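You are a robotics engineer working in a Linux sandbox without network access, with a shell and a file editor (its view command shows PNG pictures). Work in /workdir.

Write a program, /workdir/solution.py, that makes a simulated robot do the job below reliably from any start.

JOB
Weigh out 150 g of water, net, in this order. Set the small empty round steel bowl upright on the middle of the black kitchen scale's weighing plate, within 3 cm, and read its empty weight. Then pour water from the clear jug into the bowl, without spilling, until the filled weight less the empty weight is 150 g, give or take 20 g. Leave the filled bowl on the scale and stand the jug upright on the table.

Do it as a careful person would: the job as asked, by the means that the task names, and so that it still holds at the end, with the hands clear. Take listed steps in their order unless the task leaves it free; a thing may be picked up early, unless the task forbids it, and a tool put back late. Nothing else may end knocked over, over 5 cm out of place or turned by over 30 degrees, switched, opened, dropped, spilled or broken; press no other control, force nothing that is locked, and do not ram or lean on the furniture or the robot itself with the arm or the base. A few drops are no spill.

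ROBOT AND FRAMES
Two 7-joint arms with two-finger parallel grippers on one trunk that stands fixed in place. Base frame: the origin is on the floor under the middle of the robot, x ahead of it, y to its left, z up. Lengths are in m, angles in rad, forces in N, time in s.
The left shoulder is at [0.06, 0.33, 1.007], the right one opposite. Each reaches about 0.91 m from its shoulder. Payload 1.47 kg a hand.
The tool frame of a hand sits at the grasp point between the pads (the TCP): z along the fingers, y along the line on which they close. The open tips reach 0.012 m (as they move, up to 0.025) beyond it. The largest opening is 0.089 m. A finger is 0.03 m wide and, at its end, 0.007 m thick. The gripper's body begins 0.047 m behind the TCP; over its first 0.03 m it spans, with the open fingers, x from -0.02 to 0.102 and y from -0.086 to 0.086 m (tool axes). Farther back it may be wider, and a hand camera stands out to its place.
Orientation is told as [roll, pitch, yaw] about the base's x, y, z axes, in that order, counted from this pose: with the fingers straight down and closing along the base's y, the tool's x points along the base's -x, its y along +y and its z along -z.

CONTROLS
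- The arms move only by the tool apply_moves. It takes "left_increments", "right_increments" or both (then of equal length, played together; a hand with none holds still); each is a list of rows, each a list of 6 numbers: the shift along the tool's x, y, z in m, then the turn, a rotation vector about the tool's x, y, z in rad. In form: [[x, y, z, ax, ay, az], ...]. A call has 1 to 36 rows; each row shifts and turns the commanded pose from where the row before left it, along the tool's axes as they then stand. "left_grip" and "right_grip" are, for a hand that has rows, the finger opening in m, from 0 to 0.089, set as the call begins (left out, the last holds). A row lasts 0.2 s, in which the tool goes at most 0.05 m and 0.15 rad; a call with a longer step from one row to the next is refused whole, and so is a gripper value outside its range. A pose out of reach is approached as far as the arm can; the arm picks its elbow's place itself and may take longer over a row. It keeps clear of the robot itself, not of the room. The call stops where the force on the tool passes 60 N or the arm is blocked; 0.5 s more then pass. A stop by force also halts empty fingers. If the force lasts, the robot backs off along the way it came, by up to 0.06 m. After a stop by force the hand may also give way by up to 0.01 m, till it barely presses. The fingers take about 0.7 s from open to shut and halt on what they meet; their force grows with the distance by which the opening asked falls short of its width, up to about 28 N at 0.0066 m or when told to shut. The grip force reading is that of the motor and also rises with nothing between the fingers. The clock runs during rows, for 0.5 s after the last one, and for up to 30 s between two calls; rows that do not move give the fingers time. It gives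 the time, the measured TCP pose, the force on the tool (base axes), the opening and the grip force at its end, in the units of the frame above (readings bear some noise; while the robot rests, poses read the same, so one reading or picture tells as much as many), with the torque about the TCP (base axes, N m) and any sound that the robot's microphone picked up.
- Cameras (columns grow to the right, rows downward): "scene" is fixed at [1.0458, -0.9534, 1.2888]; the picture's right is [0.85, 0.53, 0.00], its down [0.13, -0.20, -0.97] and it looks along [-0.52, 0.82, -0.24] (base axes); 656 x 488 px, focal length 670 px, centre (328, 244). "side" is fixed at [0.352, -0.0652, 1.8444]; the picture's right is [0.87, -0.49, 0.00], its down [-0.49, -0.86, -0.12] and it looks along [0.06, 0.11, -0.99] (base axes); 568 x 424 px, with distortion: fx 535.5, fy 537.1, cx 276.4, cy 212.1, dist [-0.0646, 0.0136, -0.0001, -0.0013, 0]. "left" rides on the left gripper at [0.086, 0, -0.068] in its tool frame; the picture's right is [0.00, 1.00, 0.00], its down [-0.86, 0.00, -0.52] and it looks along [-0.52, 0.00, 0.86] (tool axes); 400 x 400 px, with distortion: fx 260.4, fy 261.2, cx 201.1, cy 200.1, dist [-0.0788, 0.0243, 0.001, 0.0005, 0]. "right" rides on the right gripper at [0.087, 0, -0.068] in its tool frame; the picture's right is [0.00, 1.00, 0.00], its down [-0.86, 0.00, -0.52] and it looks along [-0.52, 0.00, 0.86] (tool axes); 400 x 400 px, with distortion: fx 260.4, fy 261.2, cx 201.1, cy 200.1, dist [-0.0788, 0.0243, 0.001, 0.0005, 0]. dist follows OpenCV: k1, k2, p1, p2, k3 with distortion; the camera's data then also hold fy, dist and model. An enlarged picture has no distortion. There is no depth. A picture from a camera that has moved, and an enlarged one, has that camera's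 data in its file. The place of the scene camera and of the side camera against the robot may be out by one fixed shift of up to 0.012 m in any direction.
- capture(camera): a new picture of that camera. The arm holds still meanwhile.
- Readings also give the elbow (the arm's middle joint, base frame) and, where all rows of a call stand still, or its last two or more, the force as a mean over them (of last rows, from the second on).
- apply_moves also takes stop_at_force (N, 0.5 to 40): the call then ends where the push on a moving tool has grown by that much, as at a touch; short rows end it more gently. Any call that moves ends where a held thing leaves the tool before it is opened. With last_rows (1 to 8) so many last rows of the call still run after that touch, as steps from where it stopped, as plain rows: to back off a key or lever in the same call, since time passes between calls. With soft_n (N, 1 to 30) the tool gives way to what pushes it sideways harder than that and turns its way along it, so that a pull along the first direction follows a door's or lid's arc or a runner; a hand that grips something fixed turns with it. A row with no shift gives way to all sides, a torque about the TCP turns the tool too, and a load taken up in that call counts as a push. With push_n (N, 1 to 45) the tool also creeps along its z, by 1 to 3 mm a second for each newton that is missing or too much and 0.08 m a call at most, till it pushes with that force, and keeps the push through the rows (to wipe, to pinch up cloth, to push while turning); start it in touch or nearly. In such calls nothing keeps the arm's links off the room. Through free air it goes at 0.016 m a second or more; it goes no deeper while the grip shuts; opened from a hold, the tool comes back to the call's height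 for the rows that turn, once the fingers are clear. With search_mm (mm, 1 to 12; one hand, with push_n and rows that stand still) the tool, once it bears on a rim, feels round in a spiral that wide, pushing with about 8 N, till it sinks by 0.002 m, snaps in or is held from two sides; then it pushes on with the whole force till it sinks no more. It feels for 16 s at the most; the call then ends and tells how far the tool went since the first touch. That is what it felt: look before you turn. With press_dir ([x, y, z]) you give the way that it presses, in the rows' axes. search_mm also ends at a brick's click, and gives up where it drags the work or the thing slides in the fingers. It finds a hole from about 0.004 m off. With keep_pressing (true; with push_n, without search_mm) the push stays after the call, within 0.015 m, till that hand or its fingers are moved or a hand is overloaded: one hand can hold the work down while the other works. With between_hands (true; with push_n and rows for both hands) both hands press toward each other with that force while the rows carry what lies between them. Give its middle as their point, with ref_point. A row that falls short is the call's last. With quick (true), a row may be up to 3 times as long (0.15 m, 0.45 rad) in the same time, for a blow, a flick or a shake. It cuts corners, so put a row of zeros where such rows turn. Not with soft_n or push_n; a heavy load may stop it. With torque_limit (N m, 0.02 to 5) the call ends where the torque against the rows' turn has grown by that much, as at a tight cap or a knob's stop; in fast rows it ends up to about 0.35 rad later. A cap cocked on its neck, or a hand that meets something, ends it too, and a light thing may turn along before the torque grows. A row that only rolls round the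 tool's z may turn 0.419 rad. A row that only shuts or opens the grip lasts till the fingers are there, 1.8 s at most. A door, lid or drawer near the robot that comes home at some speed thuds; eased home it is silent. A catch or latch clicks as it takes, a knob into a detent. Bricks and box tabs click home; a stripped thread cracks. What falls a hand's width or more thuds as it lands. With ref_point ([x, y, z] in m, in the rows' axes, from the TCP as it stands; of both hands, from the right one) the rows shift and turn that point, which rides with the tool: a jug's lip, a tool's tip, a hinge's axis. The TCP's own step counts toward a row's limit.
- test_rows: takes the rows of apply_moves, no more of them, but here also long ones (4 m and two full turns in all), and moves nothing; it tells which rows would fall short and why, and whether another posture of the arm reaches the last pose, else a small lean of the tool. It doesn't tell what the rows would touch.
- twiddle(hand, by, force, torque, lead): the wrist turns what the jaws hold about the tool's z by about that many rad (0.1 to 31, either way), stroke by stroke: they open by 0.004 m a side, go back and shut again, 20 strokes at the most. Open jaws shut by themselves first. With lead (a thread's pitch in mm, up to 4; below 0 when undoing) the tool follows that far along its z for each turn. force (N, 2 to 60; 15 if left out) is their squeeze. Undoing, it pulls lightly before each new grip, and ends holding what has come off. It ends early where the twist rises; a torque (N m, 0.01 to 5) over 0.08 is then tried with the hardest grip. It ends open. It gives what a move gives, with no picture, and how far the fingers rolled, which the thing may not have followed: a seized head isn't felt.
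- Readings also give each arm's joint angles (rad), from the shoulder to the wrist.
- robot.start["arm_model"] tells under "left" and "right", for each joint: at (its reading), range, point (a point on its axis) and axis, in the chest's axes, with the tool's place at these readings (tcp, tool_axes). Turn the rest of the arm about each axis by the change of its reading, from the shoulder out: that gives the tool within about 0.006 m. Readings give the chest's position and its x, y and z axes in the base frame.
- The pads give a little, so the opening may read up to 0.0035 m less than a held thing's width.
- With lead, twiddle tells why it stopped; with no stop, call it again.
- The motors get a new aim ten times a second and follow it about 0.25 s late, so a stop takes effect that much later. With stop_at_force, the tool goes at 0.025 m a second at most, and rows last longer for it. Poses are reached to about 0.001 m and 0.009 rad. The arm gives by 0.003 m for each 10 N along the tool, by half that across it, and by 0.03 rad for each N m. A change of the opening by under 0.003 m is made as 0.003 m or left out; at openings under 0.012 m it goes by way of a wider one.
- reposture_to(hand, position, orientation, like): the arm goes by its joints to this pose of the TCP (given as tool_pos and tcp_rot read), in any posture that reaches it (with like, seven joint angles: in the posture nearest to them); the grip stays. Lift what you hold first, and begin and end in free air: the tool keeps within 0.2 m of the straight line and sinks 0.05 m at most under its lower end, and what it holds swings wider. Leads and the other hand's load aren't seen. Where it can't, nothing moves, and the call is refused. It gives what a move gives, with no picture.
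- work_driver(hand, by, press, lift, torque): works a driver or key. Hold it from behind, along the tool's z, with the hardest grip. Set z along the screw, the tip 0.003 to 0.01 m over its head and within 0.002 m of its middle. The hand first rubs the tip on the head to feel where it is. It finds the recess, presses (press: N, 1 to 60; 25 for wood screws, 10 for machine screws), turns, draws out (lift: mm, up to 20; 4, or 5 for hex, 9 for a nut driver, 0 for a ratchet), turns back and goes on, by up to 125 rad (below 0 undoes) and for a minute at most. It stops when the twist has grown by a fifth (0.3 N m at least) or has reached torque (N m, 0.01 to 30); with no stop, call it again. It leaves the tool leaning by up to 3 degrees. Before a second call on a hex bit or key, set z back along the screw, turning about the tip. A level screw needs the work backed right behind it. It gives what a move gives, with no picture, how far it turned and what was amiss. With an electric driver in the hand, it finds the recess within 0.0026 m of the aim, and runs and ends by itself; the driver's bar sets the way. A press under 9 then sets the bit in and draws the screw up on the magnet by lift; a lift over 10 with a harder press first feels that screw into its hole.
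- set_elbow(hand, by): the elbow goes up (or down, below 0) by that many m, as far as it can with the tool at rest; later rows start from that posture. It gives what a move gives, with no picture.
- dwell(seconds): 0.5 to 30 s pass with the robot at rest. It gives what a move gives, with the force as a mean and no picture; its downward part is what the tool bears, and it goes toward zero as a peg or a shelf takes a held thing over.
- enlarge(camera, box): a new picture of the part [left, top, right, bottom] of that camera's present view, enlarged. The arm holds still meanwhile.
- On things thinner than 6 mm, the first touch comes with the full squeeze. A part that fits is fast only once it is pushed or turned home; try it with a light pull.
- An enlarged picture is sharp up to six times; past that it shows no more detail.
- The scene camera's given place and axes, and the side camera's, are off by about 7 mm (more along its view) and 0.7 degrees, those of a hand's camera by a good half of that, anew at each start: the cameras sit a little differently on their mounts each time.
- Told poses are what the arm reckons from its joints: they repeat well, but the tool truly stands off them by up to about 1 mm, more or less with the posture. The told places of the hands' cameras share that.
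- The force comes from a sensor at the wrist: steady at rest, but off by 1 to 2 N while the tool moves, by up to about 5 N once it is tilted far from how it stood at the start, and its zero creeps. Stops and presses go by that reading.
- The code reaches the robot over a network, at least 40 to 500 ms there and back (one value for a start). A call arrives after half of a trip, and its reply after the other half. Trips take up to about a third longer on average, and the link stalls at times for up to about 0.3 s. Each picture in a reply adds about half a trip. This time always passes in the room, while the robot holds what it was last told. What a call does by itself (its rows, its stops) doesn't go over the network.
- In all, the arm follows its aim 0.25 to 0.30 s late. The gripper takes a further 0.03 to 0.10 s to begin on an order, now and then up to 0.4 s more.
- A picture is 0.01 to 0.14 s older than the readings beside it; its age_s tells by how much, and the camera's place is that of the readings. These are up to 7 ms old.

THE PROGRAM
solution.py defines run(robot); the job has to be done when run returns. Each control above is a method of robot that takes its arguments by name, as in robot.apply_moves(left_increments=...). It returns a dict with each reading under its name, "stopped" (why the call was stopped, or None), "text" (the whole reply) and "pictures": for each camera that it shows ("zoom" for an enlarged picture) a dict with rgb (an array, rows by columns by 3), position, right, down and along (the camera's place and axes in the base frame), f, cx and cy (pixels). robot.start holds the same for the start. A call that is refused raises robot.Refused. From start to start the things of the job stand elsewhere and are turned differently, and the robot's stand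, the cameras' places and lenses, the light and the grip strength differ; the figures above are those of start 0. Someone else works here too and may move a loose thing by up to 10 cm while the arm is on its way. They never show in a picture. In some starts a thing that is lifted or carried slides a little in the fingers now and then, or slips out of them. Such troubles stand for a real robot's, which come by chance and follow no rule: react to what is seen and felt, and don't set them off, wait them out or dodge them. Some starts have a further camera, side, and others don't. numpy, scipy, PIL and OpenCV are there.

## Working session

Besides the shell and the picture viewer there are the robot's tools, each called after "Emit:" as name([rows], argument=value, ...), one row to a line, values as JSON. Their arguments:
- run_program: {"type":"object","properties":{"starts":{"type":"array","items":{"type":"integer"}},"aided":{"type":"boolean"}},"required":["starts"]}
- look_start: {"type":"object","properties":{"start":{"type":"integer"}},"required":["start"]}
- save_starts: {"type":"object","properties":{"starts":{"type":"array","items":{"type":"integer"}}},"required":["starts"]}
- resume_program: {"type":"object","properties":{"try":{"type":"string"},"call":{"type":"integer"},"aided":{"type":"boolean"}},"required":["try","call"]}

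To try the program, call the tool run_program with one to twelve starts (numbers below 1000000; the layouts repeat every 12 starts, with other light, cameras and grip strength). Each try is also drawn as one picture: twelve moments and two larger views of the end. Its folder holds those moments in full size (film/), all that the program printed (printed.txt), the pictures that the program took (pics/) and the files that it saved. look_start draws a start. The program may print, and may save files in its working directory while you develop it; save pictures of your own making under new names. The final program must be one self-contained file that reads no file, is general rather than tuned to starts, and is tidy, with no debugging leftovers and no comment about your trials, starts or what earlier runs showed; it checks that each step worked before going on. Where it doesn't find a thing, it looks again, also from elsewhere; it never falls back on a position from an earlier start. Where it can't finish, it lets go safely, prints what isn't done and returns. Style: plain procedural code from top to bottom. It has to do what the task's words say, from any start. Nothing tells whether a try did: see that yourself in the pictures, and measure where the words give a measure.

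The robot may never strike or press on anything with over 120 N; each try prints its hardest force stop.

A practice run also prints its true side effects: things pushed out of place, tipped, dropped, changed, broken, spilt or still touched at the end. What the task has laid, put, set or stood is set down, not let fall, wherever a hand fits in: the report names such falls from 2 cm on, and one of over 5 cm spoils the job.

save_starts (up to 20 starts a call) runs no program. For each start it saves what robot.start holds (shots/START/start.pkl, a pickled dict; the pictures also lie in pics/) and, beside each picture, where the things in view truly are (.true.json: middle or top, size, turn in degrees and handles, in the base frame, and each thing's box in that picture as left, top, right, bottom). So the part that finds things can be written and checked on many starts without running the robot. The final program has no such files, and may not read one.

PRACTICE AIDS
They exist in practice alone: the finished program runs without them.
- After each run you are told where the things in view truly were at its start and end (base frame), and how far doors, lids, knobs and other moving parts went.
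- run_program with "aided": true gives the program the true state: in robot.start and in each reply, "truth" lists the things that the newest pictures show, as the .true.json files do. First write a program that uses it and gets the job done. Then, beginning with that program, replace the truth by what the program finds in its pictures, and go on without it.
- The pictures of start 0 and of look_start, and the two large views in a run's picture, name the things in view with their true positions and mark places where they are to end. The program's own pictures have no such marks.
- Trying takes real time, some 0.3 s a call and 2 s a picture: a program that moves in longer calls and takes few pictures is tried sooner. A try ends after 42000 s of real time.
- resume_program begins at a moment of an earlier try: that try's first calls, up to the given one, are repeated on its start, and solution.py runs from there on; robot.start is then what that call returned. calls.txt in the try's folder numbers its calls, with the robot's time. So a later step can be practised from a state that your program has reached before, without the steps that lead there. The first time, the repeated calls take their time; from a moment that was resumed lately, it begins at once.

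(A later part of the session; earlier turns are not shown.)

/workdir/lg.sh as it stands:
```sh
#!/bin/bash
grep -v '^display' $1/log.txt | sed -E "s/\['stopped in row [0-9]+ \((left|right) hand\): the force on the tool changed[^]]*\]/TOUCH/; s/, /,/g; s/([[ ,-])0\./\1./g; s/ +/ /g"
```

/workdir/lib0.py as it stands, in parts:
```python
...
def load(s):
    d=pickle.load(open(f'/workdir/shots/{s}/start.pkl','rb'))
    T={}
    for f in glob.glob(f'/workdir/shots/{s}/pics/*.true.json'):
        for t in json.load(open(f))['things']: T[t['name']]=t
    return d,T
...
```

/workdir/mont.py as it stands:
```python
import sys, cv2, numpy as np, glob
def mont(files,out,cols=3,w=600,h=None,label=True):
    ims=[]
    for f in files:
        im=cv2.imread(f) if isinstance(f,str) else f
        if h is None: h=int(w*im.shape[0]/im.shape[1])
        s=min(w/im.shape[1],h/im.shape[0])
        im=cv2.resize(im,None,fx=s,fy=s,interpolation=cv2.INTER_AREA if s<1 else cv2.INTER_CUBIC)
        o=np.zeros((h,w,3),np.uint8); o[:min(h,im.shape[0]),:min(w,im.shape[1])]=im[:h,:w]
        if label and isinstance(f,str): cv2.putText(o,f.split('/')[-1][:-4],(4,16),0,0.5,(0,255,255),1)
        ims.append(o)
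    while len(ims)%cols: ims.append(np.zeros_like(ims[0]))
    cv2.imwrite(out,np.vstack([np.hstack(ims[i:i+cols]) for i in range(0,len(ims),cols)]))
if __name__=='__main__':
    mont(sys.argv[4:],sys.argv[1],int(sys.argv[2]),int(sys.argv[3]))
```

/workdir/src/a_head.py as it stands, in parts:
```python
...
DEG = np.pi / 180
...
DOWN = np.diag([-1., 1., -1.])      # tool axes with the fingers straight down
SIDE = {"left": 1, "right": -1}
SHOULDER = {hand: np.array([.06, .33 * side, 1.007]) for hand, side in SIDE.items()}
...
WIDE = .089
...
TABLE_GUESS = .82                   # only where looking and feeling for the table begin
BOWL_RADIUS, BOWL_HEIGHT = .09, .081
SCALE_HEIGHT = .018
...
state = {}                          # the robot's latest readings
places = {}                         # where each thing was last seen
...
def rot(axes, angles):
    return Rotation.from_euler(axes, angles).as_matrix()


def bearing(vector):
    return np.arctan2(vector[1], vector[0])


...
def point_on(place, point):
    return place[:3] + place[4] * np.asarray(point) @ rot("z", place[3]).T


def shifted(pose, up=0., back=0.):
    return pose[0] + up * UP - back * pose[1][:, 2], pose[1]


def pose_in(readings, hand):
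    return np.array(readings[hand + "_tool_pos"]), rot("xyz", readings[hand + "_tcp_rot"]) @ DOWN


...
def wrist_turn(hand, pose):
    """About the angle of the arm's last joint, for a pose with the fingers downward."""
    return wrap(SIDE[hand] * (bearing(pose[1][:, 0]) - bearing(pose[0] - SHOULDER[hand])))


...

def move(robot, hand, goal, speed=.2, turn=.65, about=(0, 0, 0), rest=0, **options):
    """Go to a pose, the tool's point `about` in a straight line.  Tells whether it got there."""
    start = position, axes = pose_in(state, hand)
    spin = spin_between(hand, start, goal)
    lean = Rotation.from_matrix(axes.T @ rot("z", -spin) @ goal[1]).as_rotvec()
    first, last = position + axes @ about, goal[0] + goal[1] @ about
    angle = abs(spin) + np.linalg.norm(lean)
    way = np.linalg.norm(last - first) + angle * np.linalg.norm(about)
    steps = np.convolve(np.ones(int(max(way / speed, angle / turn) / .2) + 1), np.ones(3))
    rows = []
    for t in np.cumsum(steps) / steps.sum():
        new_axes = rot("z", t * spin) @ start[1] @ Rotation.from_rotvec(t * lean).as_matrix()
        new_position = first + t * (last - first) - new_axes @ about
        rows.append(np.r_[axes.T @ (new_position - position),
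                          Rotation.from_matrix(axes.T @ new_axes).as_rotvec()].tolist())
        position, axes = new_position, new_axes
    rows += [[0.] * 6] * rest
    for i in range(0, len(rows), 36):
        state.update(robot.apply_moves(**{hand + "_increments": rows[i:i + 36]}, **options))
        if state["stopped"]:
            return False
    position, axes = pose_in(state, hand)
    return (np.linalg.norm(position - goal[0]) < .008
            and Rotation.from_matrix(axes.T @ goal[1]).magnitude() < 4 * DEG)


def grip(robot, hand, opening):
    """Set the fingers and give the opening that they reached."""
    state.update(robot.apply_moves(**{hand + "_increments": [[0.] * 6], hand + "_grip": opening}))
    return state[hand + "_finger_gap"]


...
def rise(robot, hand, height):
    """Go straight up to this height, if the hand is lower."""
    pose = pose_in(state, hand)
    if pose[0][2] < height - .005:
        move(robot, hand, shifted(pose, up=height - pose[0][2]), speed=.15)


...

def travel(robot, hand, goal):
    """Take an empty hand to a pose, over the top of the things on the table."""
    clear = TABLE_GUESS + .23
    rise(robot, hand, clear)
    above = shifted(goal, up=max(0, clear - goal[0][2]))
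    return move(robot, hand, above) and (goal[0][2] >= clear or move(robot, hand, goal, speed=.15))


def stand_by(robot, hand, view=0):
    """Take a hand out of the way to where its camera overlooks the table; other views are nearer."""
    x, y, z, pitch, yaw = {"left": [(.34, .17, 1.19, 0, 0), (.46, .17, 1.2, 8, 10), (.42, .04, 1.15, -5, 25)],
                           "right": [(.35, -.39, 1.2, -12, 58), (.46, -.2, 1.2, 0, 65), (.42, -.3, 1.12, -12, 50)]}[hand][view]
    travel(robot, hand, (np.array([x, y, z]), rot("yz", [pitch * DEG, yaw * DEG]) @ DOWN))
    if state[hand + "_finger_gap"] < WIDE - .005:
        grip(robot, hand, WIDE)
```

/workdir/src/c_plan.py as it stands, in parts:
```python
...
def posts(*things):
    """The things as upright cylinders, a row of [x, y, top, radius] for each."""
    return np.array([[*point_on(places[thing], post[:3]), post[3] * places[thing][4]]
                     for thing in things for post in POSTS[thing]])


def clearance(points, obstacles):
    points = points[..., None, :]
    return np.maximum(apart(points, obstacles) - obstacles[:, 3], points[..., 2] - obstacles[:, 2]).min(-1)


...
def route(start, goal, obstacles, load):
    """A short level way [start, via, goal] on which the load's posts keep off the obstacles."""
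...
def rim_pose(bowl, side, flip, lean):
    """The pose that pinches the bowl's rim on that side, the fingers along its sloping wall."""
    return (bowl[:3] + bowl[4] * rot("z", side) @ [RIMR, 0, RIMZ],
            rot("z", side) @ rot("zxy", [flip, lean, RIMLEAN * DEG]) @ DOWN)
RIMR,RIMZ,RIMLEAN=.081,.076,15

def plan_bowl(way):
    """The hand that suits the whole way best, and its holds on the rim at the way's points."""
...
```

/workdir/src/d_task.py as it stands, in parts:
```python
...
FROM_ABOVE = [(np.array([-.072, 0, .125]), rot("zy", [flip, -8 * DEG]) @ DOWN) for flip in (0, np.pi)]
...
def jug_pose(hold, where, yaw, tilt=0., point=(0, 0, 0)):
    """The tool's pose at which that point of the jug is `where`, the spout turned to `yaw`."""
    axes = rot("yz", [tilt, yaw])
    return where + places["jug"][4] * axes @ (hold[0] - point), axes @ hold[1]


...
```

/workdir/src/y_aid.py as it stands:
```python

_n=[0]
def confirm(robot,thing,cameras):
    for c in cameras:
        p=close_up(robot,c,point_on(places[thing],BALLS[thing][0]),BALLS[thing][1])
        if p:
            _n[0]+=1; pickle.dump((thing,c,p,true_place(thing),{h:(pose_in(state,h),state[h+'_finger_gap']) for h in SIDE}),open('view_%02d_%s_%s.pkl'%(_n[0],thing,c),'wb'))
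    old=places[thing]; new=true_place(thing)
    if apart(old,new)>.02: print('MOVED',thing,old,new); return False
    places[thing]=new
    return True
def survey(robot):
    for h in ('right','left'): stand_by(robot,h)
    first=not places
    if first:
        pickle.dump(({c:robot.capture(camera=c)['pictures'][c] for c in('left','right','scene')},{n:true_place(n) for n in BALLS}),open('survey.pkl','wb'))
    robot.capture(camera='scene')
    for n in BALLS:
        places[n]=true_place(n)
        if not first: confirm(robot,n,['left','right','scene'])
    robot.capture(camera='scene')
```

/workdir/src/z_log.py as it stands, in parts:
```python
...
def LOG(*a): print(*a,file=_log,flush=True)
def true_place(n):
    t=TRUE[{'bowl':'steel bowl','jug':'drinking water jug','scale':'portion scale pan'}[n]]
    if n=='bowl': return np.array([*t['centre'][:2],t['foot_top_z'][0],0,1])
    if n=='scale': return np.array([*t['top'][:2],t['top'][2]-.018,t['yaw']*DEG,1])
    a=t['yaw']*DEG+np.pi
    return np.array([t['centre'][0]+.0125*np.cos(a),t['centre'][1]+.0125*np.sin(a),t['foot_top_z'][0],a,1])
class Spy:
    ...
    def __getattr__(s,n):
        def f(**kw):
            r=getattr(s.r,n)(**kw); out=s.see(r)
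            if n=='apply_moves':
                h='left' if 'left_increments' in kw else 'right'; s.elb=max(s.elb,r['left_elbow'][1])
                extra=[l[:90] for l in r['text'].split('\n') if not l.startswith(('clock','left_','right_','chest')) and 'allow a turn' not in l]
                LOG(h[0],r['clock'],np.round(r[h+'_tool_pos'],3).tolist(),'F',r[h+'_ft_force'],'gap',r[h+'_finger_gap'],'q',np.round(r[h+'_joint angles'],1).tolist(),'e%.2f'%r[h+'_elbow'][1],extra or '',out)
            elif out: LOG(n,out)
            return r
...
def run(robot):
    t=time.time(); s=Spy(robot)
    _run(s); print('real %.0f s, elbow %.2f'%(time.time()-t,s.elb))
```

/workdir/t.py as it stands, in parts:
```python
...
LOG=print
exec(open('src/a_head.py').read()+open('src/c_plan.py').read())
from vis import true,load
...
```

```bash
cd /workdir && sed -i "s|s/, /,/g;|s/'hardest press of base, trunk or arm so far: ([0-9]+) N', 'stops so far: ([0-9]+)'/PRESS\\\\1-\\\\2/; s/, /,/g;|" lg.sh; ./lg.sh runs/013_start11 | sed -E 's/<.*//' | awk '$2+0<129 || ($2+0>142 && $2+0<183) || ($2+0>194 && $2+0<220) || $2+0>264' | grep -v POUR | grep -v '^r' | cut -c1-190
```

```text
l 12.0 [.34,.17,1.19] F [-.3,.1,.1] gap .0888 q [1.3,-.5,-.5,1.8,-.2,1.8,-2.3] e0.44 
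feel left [ .49738511 -.042 .845 ] .2724450622033814
l 14.5 [.34,.17,1.19] F [-.3,.1,.0] gap .0 q [1.3,-.5,-.5,1.8,-.2,1.8,-2.3] e0.44 
l 17.2 [.498,-.042,1.05] F [-.1,.0,.4] gap .0 q [1.2,.4,-.7,1.3,.3,1.5,-2.6] e0.19 
l 18.6 [.497,-.042,1.004] F [-.1,-.2,.2] gap .0 q [1.2,.4,-.7,1.5,.3,1.3,-2.6] e0.20 
l 25.1 [.497,-.042,.87] F [.0,.0,.1] gap .0 q [1.2,.5,-.6,1.7,.3,1.0,-2.7] e0.17 
l 28.4 [.498,-.042,.847] F [-.2,.0,.6] gap .0 q [1.2,.6,-.6,1.7,.4,1.0,-2.7] e0.16 TOUCH 
l 30.8 [.497,-.042,1.05] F [-.2,.0,.3] gap .0 q [1.2,.4,-.6,1.4,.2,1.5,-2.6] e0.20 
l 33.5 [.34,.17,1.19] F [.0,.1,.2] gap .0 q [1.3,-.5,-.5,1.8,-.3,1.8,-2.3] e0.44 
l 35.1 [.34,.17,1.19] F [-.1,.0,.2] gap .0888 q [1.3,-.5,-.5,1.8,-.3,1.8,-2.3] e0.44 
felt True .8216 off -.00039999999999995595
l 37.7 [.34,.17,1.19] F [.0,.1,.1] gap .0888 q [1.3,-.5,-.5,1.8,-.3,1.8,-2.3] e0.44 
plan left [[210.0,-90.0,18.0],[270.0,-90.0,18.0]] .62 [[.649,-.062],[.693,.158],[.643,.272]]
l 45.5 [.58,-.101,1.048] F [-.6,1.2,-.1] gap .0888 q [1.3,.5,-.7,1.4,.2,1.0,-.5] e0.18 
l 47.0 [.579,-.103,.998] F [-.5,1.2,.1] gap .0888 q [1.3,.5,-.7,1.5,.2,.8,-.5] e0.17 
l 48.2 [.579,-.102,.998] F [-.6,1.1,.0] gap .0547 q [1.3,.5,-.7,1.5,.2,.8,-.5] e0.17 
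l 49.7 [.563,-.096,.939] F [-.2,1.0,-.2] gap .0547 q [1.3,.5,-.7,1.7,.3,.6,-.5] e0.17 
l 52.5 [.58,-.102,.898] F [-.3,1.4,-.1] gap .0547 q [1.2,.6,-.6,1.7,.3,.6,-.5] e0.15 
l 54.0 [.579,-.103,.898] F [-.3,1.3,-.2] gap .0188 q [1.2,.6,-.6,1.7,.3,.6,-.5] e0.15 
l 55.9 [.578,-.102,.94] F [-.3,1.2,-2.3] gap .0188 q [1.2,.6,-.6,1.6,.3,.7,-.5] e0.16 
l 58.7 [.653,.088,.941] F [-.2,.7,-1.7] gap .0188 q [1.2,.5,-.9,1.8,.3,.7,-.3] e0.18 
l 61.3 [.643,.191,.939] F [-.1,.2,-1.5] gap .0188 q [1.3,.6,-1.1,1.8,.2,.8,.1] e0.17 
carried True
l 64.2 [.643,.191,.92] F [.0,.1,-1.1] gap .0188 q [1.3,.6,-1.1,1.8,.3,.8,.1] e0.17 TOUCH 
touch .02190000000000014
l 65.5 [.643,.19,.921] F [-.2,.2,.5] gap .0496 q [1.3,.6,-1.1,1.8,.3,.8,.1] e0.17 
l 67.3 [.63,.181,.978] F [-.1,.2,.3] gap .0496 q [1.4,.5,-1.2,1.8,.2,.9,.2] e0.18 
l 70.2 [.63,.18,1.05] F [.1,-.1,.4] gap .0496 q [1.4,.5,-1.2,1.6,.1,1.1,.1] e0.20 
l 75.1 [.468,.172,1.129] F [-.5,.7,-.3] gap .0496 q [1.7,-.6,-1.0,1.8,-.4,1.5,-1.0] e0.46 ['the left forearm leant on something,up to 61 N',PRESS60-1,'stopped in row 18 (left hand): the arm 
l 76.4 [.468,.171,1.129] F [-.4,.4,-.3] gap .0888 q [1.7,-.6,-1.0,1.8,-.4,1.5,-1.0] e0.46 [PRESS60-1] 
shift [ .47738511 -.06 ] True
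l 88.6 [.465,.174,1.117] F [-.5,.7,.0] gap .0888 q [1.7,-.6,-1.0,1.9,-.4,1.5,-1.0] e0.46 ['the left forearm leant on something,up to 54 N',PRESS60-2,'stopped in row 4 (left hand): the arm wa
l 89.8 [.466,.175,1.116] F [-.4,.4,-.2] gap .0547 q [1.7,-.6,-1.0,1.9,-.4,1.5,-1.0] e0.46 ['the left forearm leant on something,up to 15 N',PRESS60-2] 
l 90.9 [.464,.174,1.11] F [-.3,.3,-.3] gap .0547 q [1.7,-.6,-1.0,1.9,-.4,1.4,-1.0] e0.46 ['the left forearm leant on something,up to 44 N',PRESS60-3,'stopped in row 3 (left hand): the arm wa
l 92.3 [.462,.169,1.103] F [.5,.2,-.1] gap .0547 q [1.6,-.6,-1.0,1.9,-.4,1.4,-.9] e0.46 ['the left forearm leant on something,up to 69 N',PRESS68-4,'stopped in row 5 (left hand): the arm was
l 95.8 [.447,.169,1.115] F [-.2,.5,-.1] gap .0547 q [1.6,-.6,-.9,1.9,-.4,1.5,-1.1] e0.46 ['the left forearm leant on something,up to 71 N',PRESS70-5,'stopped in row 4 (left hand): the arm wa
l 97.0 [.447,.169,1.115] F [-.1,.3,.0] gap .0888 q [1.6,-.6,-.9,1.9,-.4,1.5,-1.1] e0.46 [PRESS70-5] 
shift [ .47738511 -.06 ] True
l 100.5 [.45,.179,1.096] F [-.4,.2,-.2] gap .0888 q [1.6,-.6,-.9,2.0,-.4,1.4,-1.0] e0.46 ['the left forearm leant on something,up to 41 N',PRESS70-6,'stopped in row 4 (left hand): the arm wa
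l 101.9 [.449,.177,1.095] F [-.3,.5,-.2] gap .0547 q [1.6,-.6,-.9,2.0,-.4,1.4,-1.0] e0.46 ['the left forearm leant on something,up to 17 N',PRESS70-6] 
l 103.8 [.449,.18,1.087] F [-.1,.4,-.3] gap .0547 q [1.5,-.5,-.9,2.0,-.3,1.4,-1.0] e0.45 ['the left forearm leant on something,up to 44 N',PRESS70-7,'stopped in row 3 (left hand): the arm wa
l 108.5 [.453,.195,1.024] F [-.5,.6,-.1] gap .0547 q [1.3,-.5,-.9,2.2,-.3,1.2,-1.0] e0.44 ['the left forearm leant on something,up to 58 N',PRESS70-8,'stopped in row 16 (left hand): the arm 
l 111.0 [.453,.194,1.05] F [-.4,.3,-.2] gap .0547 q [1.3,-.5,-.9,2.1,-.3,1.3,-1.0] e0.44 [PRESS70-8] 
l 112.8 [.424,.188,1.086] F [-.5,.2,-.1] gap .0547 q [1.4,-.5,-.8,2.0,-.3,1.5,-1.3] e0.46 ['the left forearm leant on something,up to 16 N',PRESS70-9,'stopped in row 7 (left hand): the arm w
l 114.0 [.425,.189,1.086] F [-.3,.3,-.1] gap .0888 q [1.4,-.5,-.8,2.0,-.3,1.5,-1.3] e0.46 ['the left forearm leant on something,up to 5 N',PRESS70-9] 
shift [ .47738511 -.06 ] True
l 118.3 [.462,.221,1.05] F [-.6,.5,-.1] gap .0888 q [1.3,-.5,-.9,2.1,-.3,1.3,-.9] e0.44 [PRESS70-9] 
l 119.6 [.461,.221,1.047] F [-.4,.5,-.1] gap .0888 q [1.3,-.5,-.9,2.1,-.3,1.3,-.9] e0.44 [PRESS70-9] 
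l 121.0 [.461,.221,1.047] F [-.5,.4,-.1] gap .0547 q [1.3,-.5,-.9,2.1,-.3,1.3,-.9] e0.44 [PRESS70-9] 
l 122.6 [.461,.222,1.002] F [-.4,.4,-.2] gap .0547 q [1.3,-.4,-.9,2.2,-.3,1.1,-.9] e0.44 [PRESS70-9] 
l 125.9 [.461,.221,.947] F [-.3,.2,-.1] gap .0547 q [1.3,-.4,-1.0,2.3,-.3,1.0,-.9] e0.43 [PRESS70-9] 
l 127.2 [.461,.221,.948] F [-.4,.3,.1] gap .0316 q [1.3,-.4,-1.0,2.3,-.3,1.0,-.9] e0.43 [PRESS70-9] 
l 142.1 [.405,-.067,.948] F [-.4,.6,-4.4] gap .0211 q [1.8,.2,-1.0,1.9,.1,1.0,.9] e0.22 [PRESS70-9,'stopped in row 11 (left hand): the force on the tool changed by as much as was asked; the 
l 143.4 [.406,-.068,.948] F [-.4,.4,.2] gap .0552 q [1.8,.2,-1.0,1.9,.1,1.0,.9] e0.22 [PRESS70-9] 
l 145.6 [.394,-.068,1.047] F [-.4,.2,.2] gap .0552 q [1.8,.1,-1.0,1.8,-.0,1.2,1.0] e0.26 [PRESS70-9] 
l 146.9 [.394,-.068,1.047] F [-.3,.1,.1] gap .0888 q [1.8,.1,-1.0,1.8,-.0,1.2,1.0] e0.26 [PRESS70-9] 
l 151.9 [.38,-.023,1.056] F [-.3,.2,.1] gap .0888 q [1.7,-.0,-.8,1.8,-.0,1.4,-1.3] e0.29 [PRESS70-9] 
l 153.2 [.381,-.023,1.056] F [-.4,.1,.2] gap .034 q [1.7,-.0,-.8,1.8,-.0,1.4,-1.3] e0.29 [PRESS70-9] 
l 156.7 [.38,-.024,1.043] F [-1.5,1.8,-1.0] gap .034 q [1.6,-.5,-1.0,2.4,.6,.6,-1.6] e0.45 ['the left forearm leant on something,up to 22 N',PRESS70-10,'stopped in row 11 (left hand): the ar
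l 159.2 [.38,-.024,1.05] F [-1.8,1.8,-.8] gap .034 q [1.6,-.6,-.9,2.4,.6,.6,-1.6] e0.45 [PRESS70-10] 
l 162.9 [.34,.17,1.19] F [-.6,.0,.1] gap .034 q [1.5,-.6,-.6,1.8,-.3,1.8,-2.2] e0.46 ['the left forearm leant on something,up to 13 N',PRESS70-10] 
l 164.2 [.34,.17,1.19] F [-.7,.2,-.1] gap .0888 q [1.5,-.6,-.6,1.8,-.3,1.8,-2.2] e0.46 [PRESS70-10] 
shift [ .47738511 -.06 ] True
l 172.4 [.394,-.07,1.05] F [-.1,-.1,.6] gap .0888 q [1.2,.1,-.3,1.7,-.1,1.3,1.0] e0.27 [PRESS70-10] 
l 173.7 [.394,-.07,1.047] F [-.2,.2,.3] gap .0888 q [1.2,.1,-.3,1.7,-.1,1.2,1.0] e0.27 [PRESS70-10] 
l 175.6 [.394,-.07,1.047] F [-.3,.3,.2] gap .0547 q [1.2,.1,-.3,1.7,-.1,1.2,1.0] e0.27 [PRESS70-10] 
l 177.0 [.394,-.07,1.001] F [-.4,.2,.1] gap .0547 q [1.2,.1,-.2,1.8,-.1,1.1,1.0] e0.26 [PRESS70-10] 
l 180.3 [.394,-.07,.948] F [-.4,.0,-.1] gap .0547 q [1.3,.1,-.4,2.0,-.1,1.0,1.0] e0.25 [PRESS70-10] 
l 181.3 [.395,-.07,.947] F [-.3,.4,.0] gap .0316 q [1.3,.1,-.4,2.0,-.1,1.0,1.0] e0.25 [PRESS70-10] 
l 196.2 [.394,-.068,1.047] F [-.1,.1,.0] gap .0552 q [1.2,.1,-.3,1.7,-.1,1.2,1.0] e0.27 [PRESS70-10] 
l 197.4 [.394,-.068,1.048] F [-.1,.2,.1] gap .0888 q [1.2,.1,-.3,1.7,-.1,1.2,1.0] e0.27 [PRESS70-10] 
l 202.5 [.38,-.021,1.055] F [-.3,-.1,.2] gap .0888 q [1.1,-.0,-.3,1.8,-.0,1.3,-1.3] e0.30 [PRESS70-10] 
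l 203.7 [.38,-.021,1.055] F [-.3,.0,.4] gap .034 q [1.1,-.0,-.3,1.8,-.0,1.3,-1.3] e0.30 [PRESS70-10] 
l 207.6 [.381,-.022,1.036] F [-2.0,3.5,-.8] gap .034 q [1.5,-.4,-1.1,2.6,1.9,1.0,-2.6] e0.41 [PRESS70-10] 
l 210.2 [.381,-.021,.924] F [-1.9,3.2,-.9] gap .034 q [1.5,.4,-1.1,2.6,2.2,1.8,-2.7] e0.20 [PRESS70-10] 
l 213.3 [.384,-.066,.928] F [-2.2,3.6,-.8] gap .0336 q [1.5,.4,-1.0,2.6,2.3,1.7,-2.7] e0.19 [PRESS70-10] 
l 214.5 [.384,-.066,.928] F [-1.3,3.3,-.6] gap .0108 q [1.5,.4,-1.0,2.6,2.3,1.7,-2.7] e0.19 [PRESS70-10] 
l 219.8 [.385,-.066,.967] F [-2.0,3.2,-5.8] gap .0112 q [1.7,.2,-1.2,2.6,2.2,1.5,-2.6] e0.24 [PRESS70-10] 
weight 6.1000000000000005
l 264.1 [.385,-.066,.933] F [-1.7,3.4,-3.6] gap .0097 q [1.0,.2,-.5,2.5,2.2,1.5,-2.8] e0.25 [PRESS70-10,'stopped in row 11 (left hand): the force on the tool changed by as much as was asked;
l 265.1 [.385,-.066,.933] F [-2.0,3.4,-.9] gap .0344 q [1.0,.2,-.5,2.5,2.2,1.5,-2.8] e0.25 [PRESS70-10] 
l 267.2 [.38,-.016,.931] F [-2.0,3.4,-.7] gap .0344 q [1.0,.2,-.6,2.6,2.0,1.5,-2.8] e0.27 [PRESS70-10] 
l 269.1 [.38,-.016,1.051] F [-2.0,3.1,-1.1] gap .0344 q [1.0,-.3,-.5,2.6,1.9,1.2,-2.5] e0.37 [PRESS70-10] 
l 275.7 [.341,.17,1.19] F [-.3,.0,.1] gap .0344 q [.9,-.4,-.2,1.8,-.1,1.8,-2.5] e0.40 [PRESS70-10] 
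l 277.0 [.341,.17,1.189] F [-.3,-.2,.1] gap .0888 q [.9,-.4,-.2,1.8,-.1,1.8,-2.5] e0.40 [PRESS70-10] 
```

```bash
cd /workdir
python3 - <<'EOF'
import pickle,glob,cv2
from mont import mont
from vis import *
ims=[]
for f in sorted(glob.glob('runs/013*/view_*jug*.pkl')):
    n,c,p,T,_=pickle.load(open(f,'rb')); im=p['rgb'][...,::-1].copy(); cv2.putText(im,f[13:-4],(4,16),0,.5,(0,255,255),1); ims.append((f,im))
print(len(ims),[f[14:-4] for f,_ in ims])
sel=[im for f,im in ims if 'start11' not in f and not any(k in f for k in('_25_','_26_','_27_','_17_','_18_','_19_'))]
mont(sel[:20],'v/a.png',5,400)
EOF
```

```text
46 ['0/view_04_jug_left', '0/view_05_jug_right', '0/view_06_jug_scene', '0/view_14_jug_left', '0/view_15_jug_right', '0/view_16_jug_scene', '0/view_27_jug_left', '0/view_28_jug_right', '0/view_29_jug_scene', '0/view_33_jug_left', '0/view_34_jug_left', '0/view_35_jug_right', '0/view_36_jug_scene', '11/view_04_jug_left', '11/view_05_jug_right', '11/view_06_jug_scene', '11/view_17_jug_left', '11/view_18_jug_right', '11/view_19_jug_scene', '11/view_23_jug_left', '11/view_27_jug_left', '11/view_28_jug_right', '11/view_29_jug_scene', '11/view_33_jug_left', '11/view_37_jug_left', '11/view_38_jug_right', '11/view_39_jug_scene', '11/view_43_jug_left', '11/view_44_jug_left', '11/view_48_jug_left', '11/view_49_jug_right', '11/view_50_jug_scene', '11/view_54_jug_left', '11/view_55_jug_left', '11/view_56_jug_right', '11/view_57_jug_scene', '4/view_04_jug_left', '4/view_05_jug_right', '4/view_06_jug_scene', '4/view_17_jug_left', '4/view_18_jug_right', '4/view_19_jug_scene', '4/view_23_jug_left', '4/view_24_jug_left', '4/view_25_jug_right', '4/view_26_jug_scene']
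```

View /workdir/v/a.png

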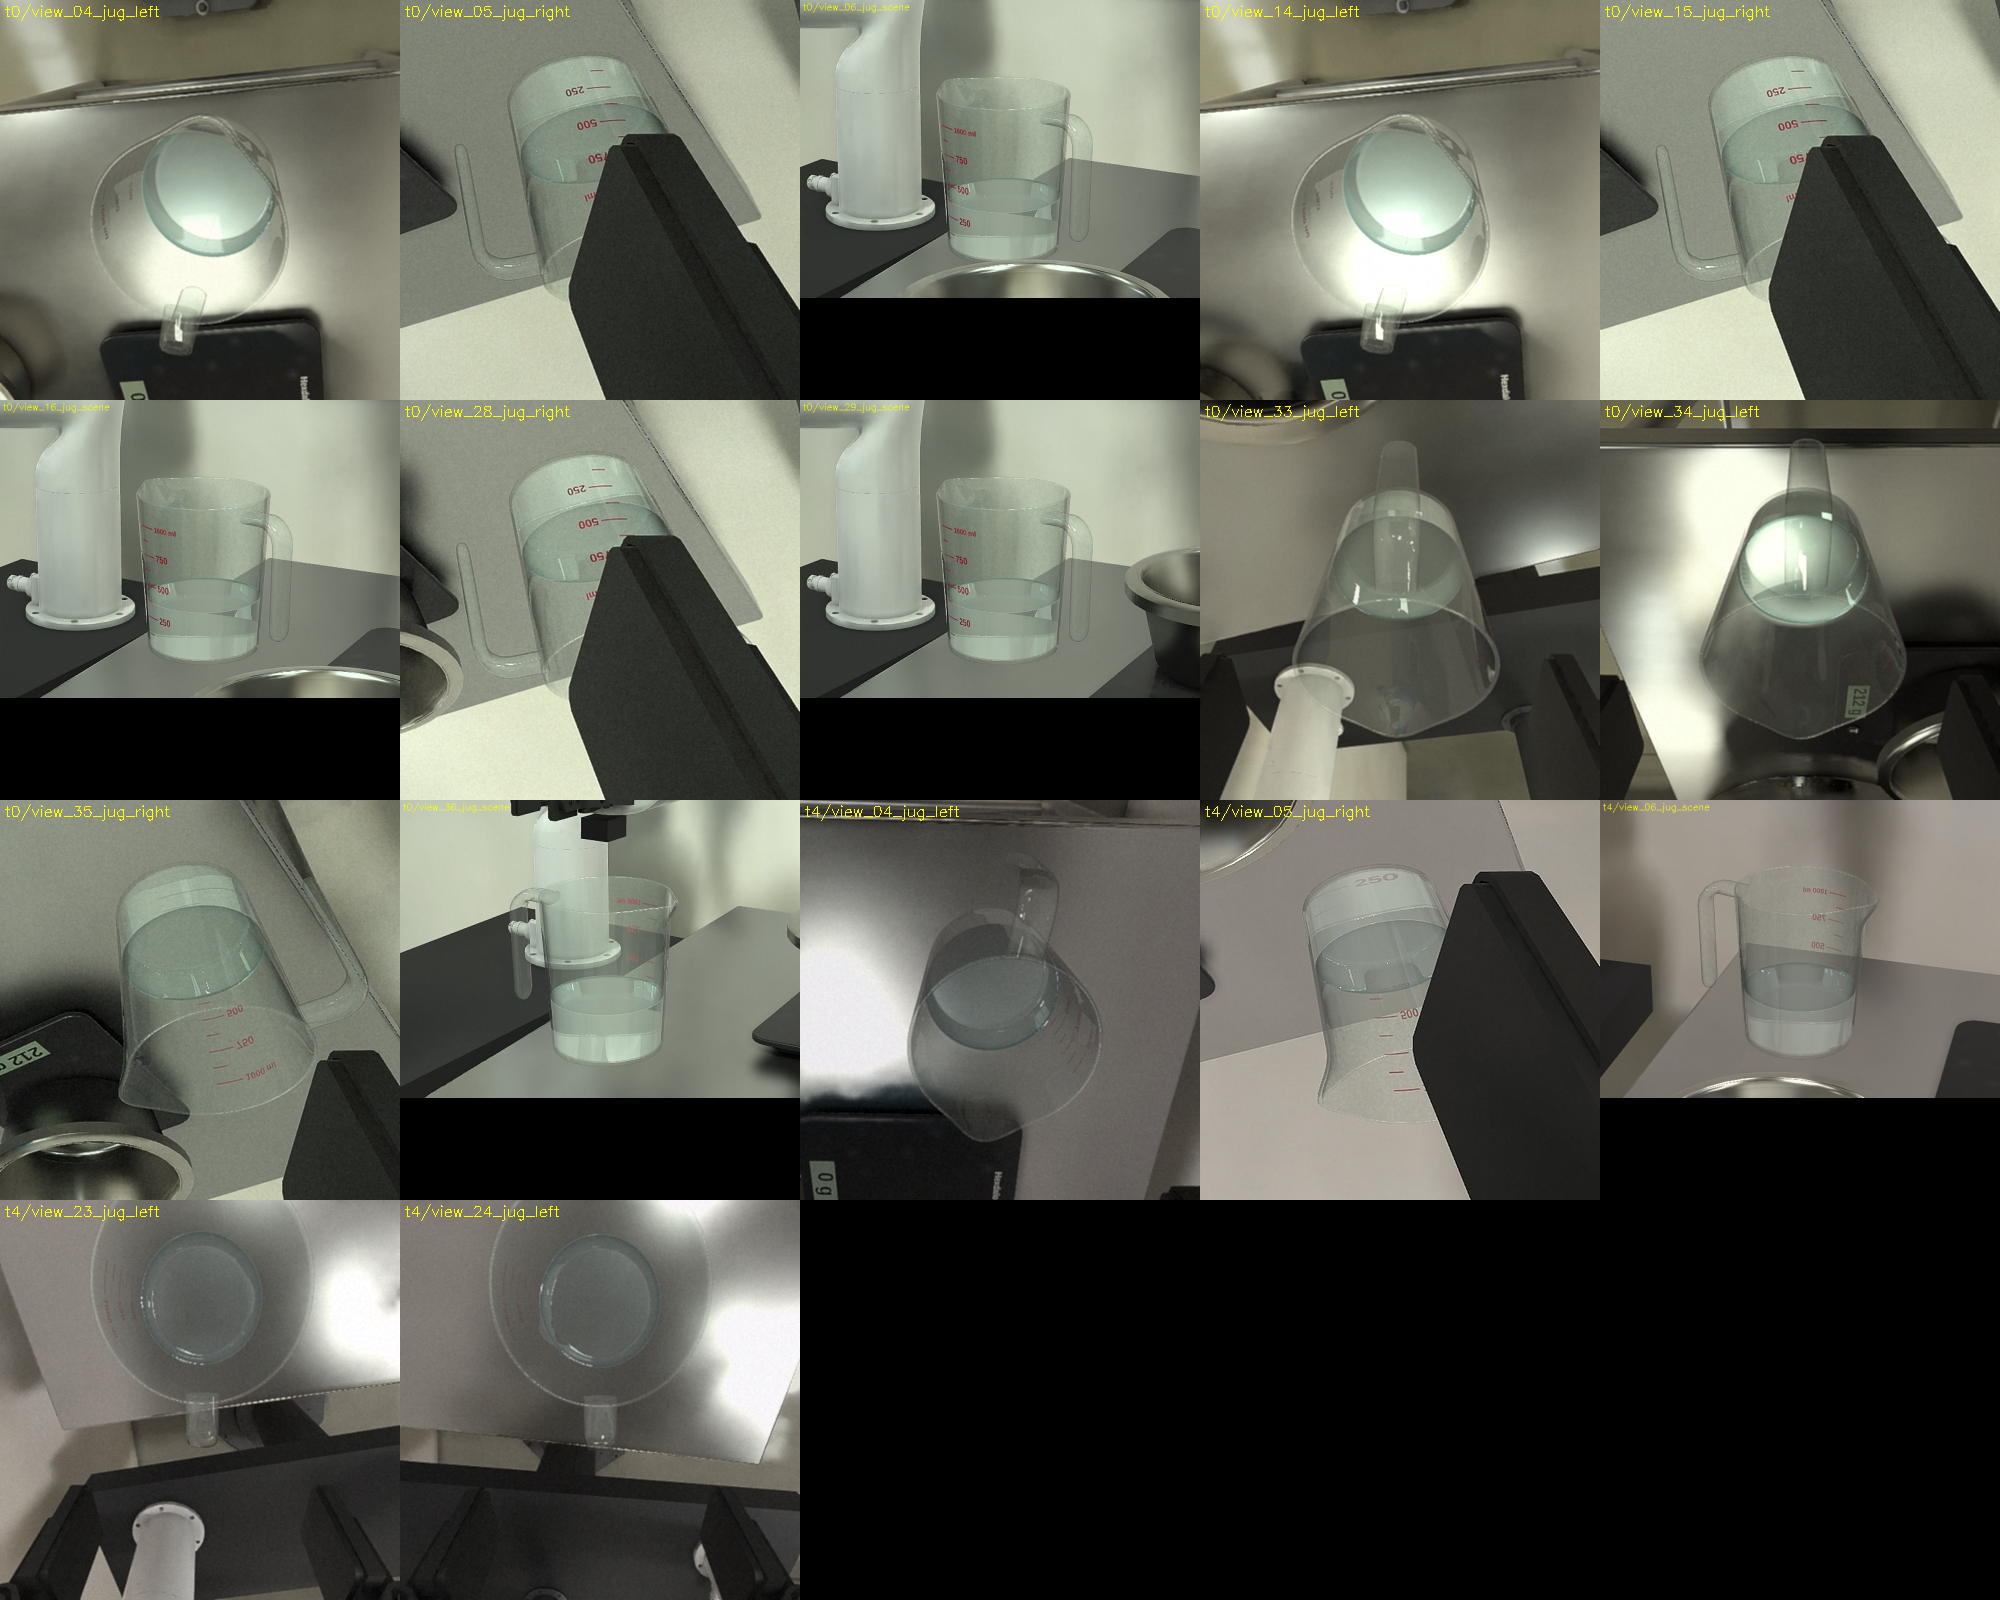

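```bash
cd /workdir && python3 - <<'EOF'
s=open('src/a_head.py').read()
i=s.index('def travel')
s=s[:i]+'''def travel(robot, hand, goal):
    """Take an empty hand to a pose, over the top of the things and with the elbow kept in."""
    if reached(hand, goal):
        return True
    rise(robot, hand, OVERHEAD)
    position, axes = above = shifted(goal, up=max(0, OVERHEAD - goal[0][2]))
    facing = -SIDE[hand] * bearing(position - .247 * axes[:, 2] - SHOULDER[hand])
    forearm = [1.8, 0, 1.4, wrist_turn(hand, above)] if axes[2, 2] < -.7 else [2.6, 2, 1.2, -2.5]
    try:
        state.update(robot.reposture_to(
            hand=hand, position=position.tolist(), like=[facing - .2, 0, .2, *forearm],
            orientation=Rotation.from_matrix(axes @ DOWN).as_euler("xyz").tolist()))
    except robot.Refused as e:
        LOG('REFUSED',e)
        move(robot, hand, above)
    return not state["stopped"] and (reached(hand, goal) or move(robot, hand, goal, speed=.15))


def stand_by(robot, hand, view=0):
    """Take a hand out of the way to where its camera overlooks the table; other views are nearer."""
    x, y, z, pitch, yaw = {"left": [(.34, .17, 1.19, 0, 0), (.46, .17, 1.2, 8, 20), (.42, .04, 1.15, -5, 25)],
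                           "right": [(.35, -.39, 1.2, -22, 58), (.46, -.2, 1.2, -12, 70), (.42, -.3, 1.12, -25, 60)]}[hand][view]
    travel(robot, hand, (np.array([x, y, z]), rot("yz", [pitch * DEG, yaw * DEG]) @ DOWN))
    if state[hand + "_finger_gap"] < WIDE - .005:
        grip(robot, hand, WIDE)


'''
s=s.replace('''    position, axes = pose_in(state, hand)
    return (np.linalg.norm(position - goal[0]) < .008
            and Rotation.from_matrix(axes.T @ goal[1]).magnitude() < 4 * DEG)
''','''    return reached(hand, goal)
''').replace('''def move(robot''','''def reached(hand, goal):
    position, axes = pose_in(state, hand)
    return (np.linalg.norm(position - goal[0]) < .008
            and Rotation.from_matrix(axes.T @ goal[1]).magnitude() < 4 * DEG)


def move(robot''').replace('''BOWL_RADIUS, BOWL''','''OVERHEAD = TABLE_GUESS + .23        # a hand at this height clears the things on the table
BOWL_RADIUS, BOWL''')
open('src/a_head.py','w').write(s)
s=open('src/c_plan.py').read().replace('RIMR,RIMZ,RIMLEAN=.081','RIMR,RIMZ,RIMLEAN=.091'); open('src/c_plan.py','w').write(s)
s=open('src/z_log.py').read()
s=s.replace("r=getattr(s.r,n)(**kw);","t0=time.time(); r=getattr(s.r,n)(**kw); s.t[n]=s.t.get(n,0)+time.time()-t0;").replace("s.elb=0","s.elb=0; s.t={}; s.text=''")
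s=s.replace("if n=='apply_moves':","if n in('apply_moves','reposture_to'):").replace("h='left' if","s.text=r['text']; h=kw['hand'] if 'hand' in kw else 'left' if").replace("LOG(h[0],","LOG(h[0].upper() if 'hand' in kw else h[0],")
s=s.replace("'e%.2f'%r[h+'_elbow'][1],","'e%.2f'%r[h+'_elbow'][1],'%.0fs'%(time.time()-t0),").replace("(time.time()-t,s.elb))","(time.time()-t,s.elb),{k:round(v) for k,v in s.t.items()},[l for l in s.text.split('\\n') if 'so far' in l])")
open('src/z_log.py','w').write(s)
EOF
cat > exp7.py <<'EOF'

def run(robot):
    state.update(robot.start)
    survey(robot); survey(robot)
    way = route(places["bowl"][:2], places["scale"][:2], posts("jug"), posts("bowl"))
    hand, holds = plan_bowl(way)
    pose = rim_pose(places["bowl"], *holds[0])
    travel(robot, hand, shifted(pose, up=.1)); confirm(robot, "bowl", [hand])
    move(robot, hand, shifted(pose, back=.055)); confirm(robot, "bowl", [hand])
    stand_by(robot,hand); robot.capture(camera='scene'); places['bowl']=true_place('bowl')
    jug=places['jug']=true_place('jug')
    hold = min(FROM_ABOVE, key=lambda hold: abs(wrist_turn("left", jug_pose(hold, jug[:3], jug[3]))))
    travel(robot, "left", jug_pose(hold, point_on(jug, (-.012, 0, .1)), jug[3])); confirm(robot, "jug", ["left"])
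    move(robot, "left", jug_pose(hold, point_on(jug, (-.012, 0, .055)), jug[3])); confirm(robot, "jug", ["left"])
EOF
cat src/a_head.py src/b_see.py src/c_plan.py src/d_task.py src/y_aid.py exp7.py src/z_log.py > solution.py
```

```text
(no output)
```

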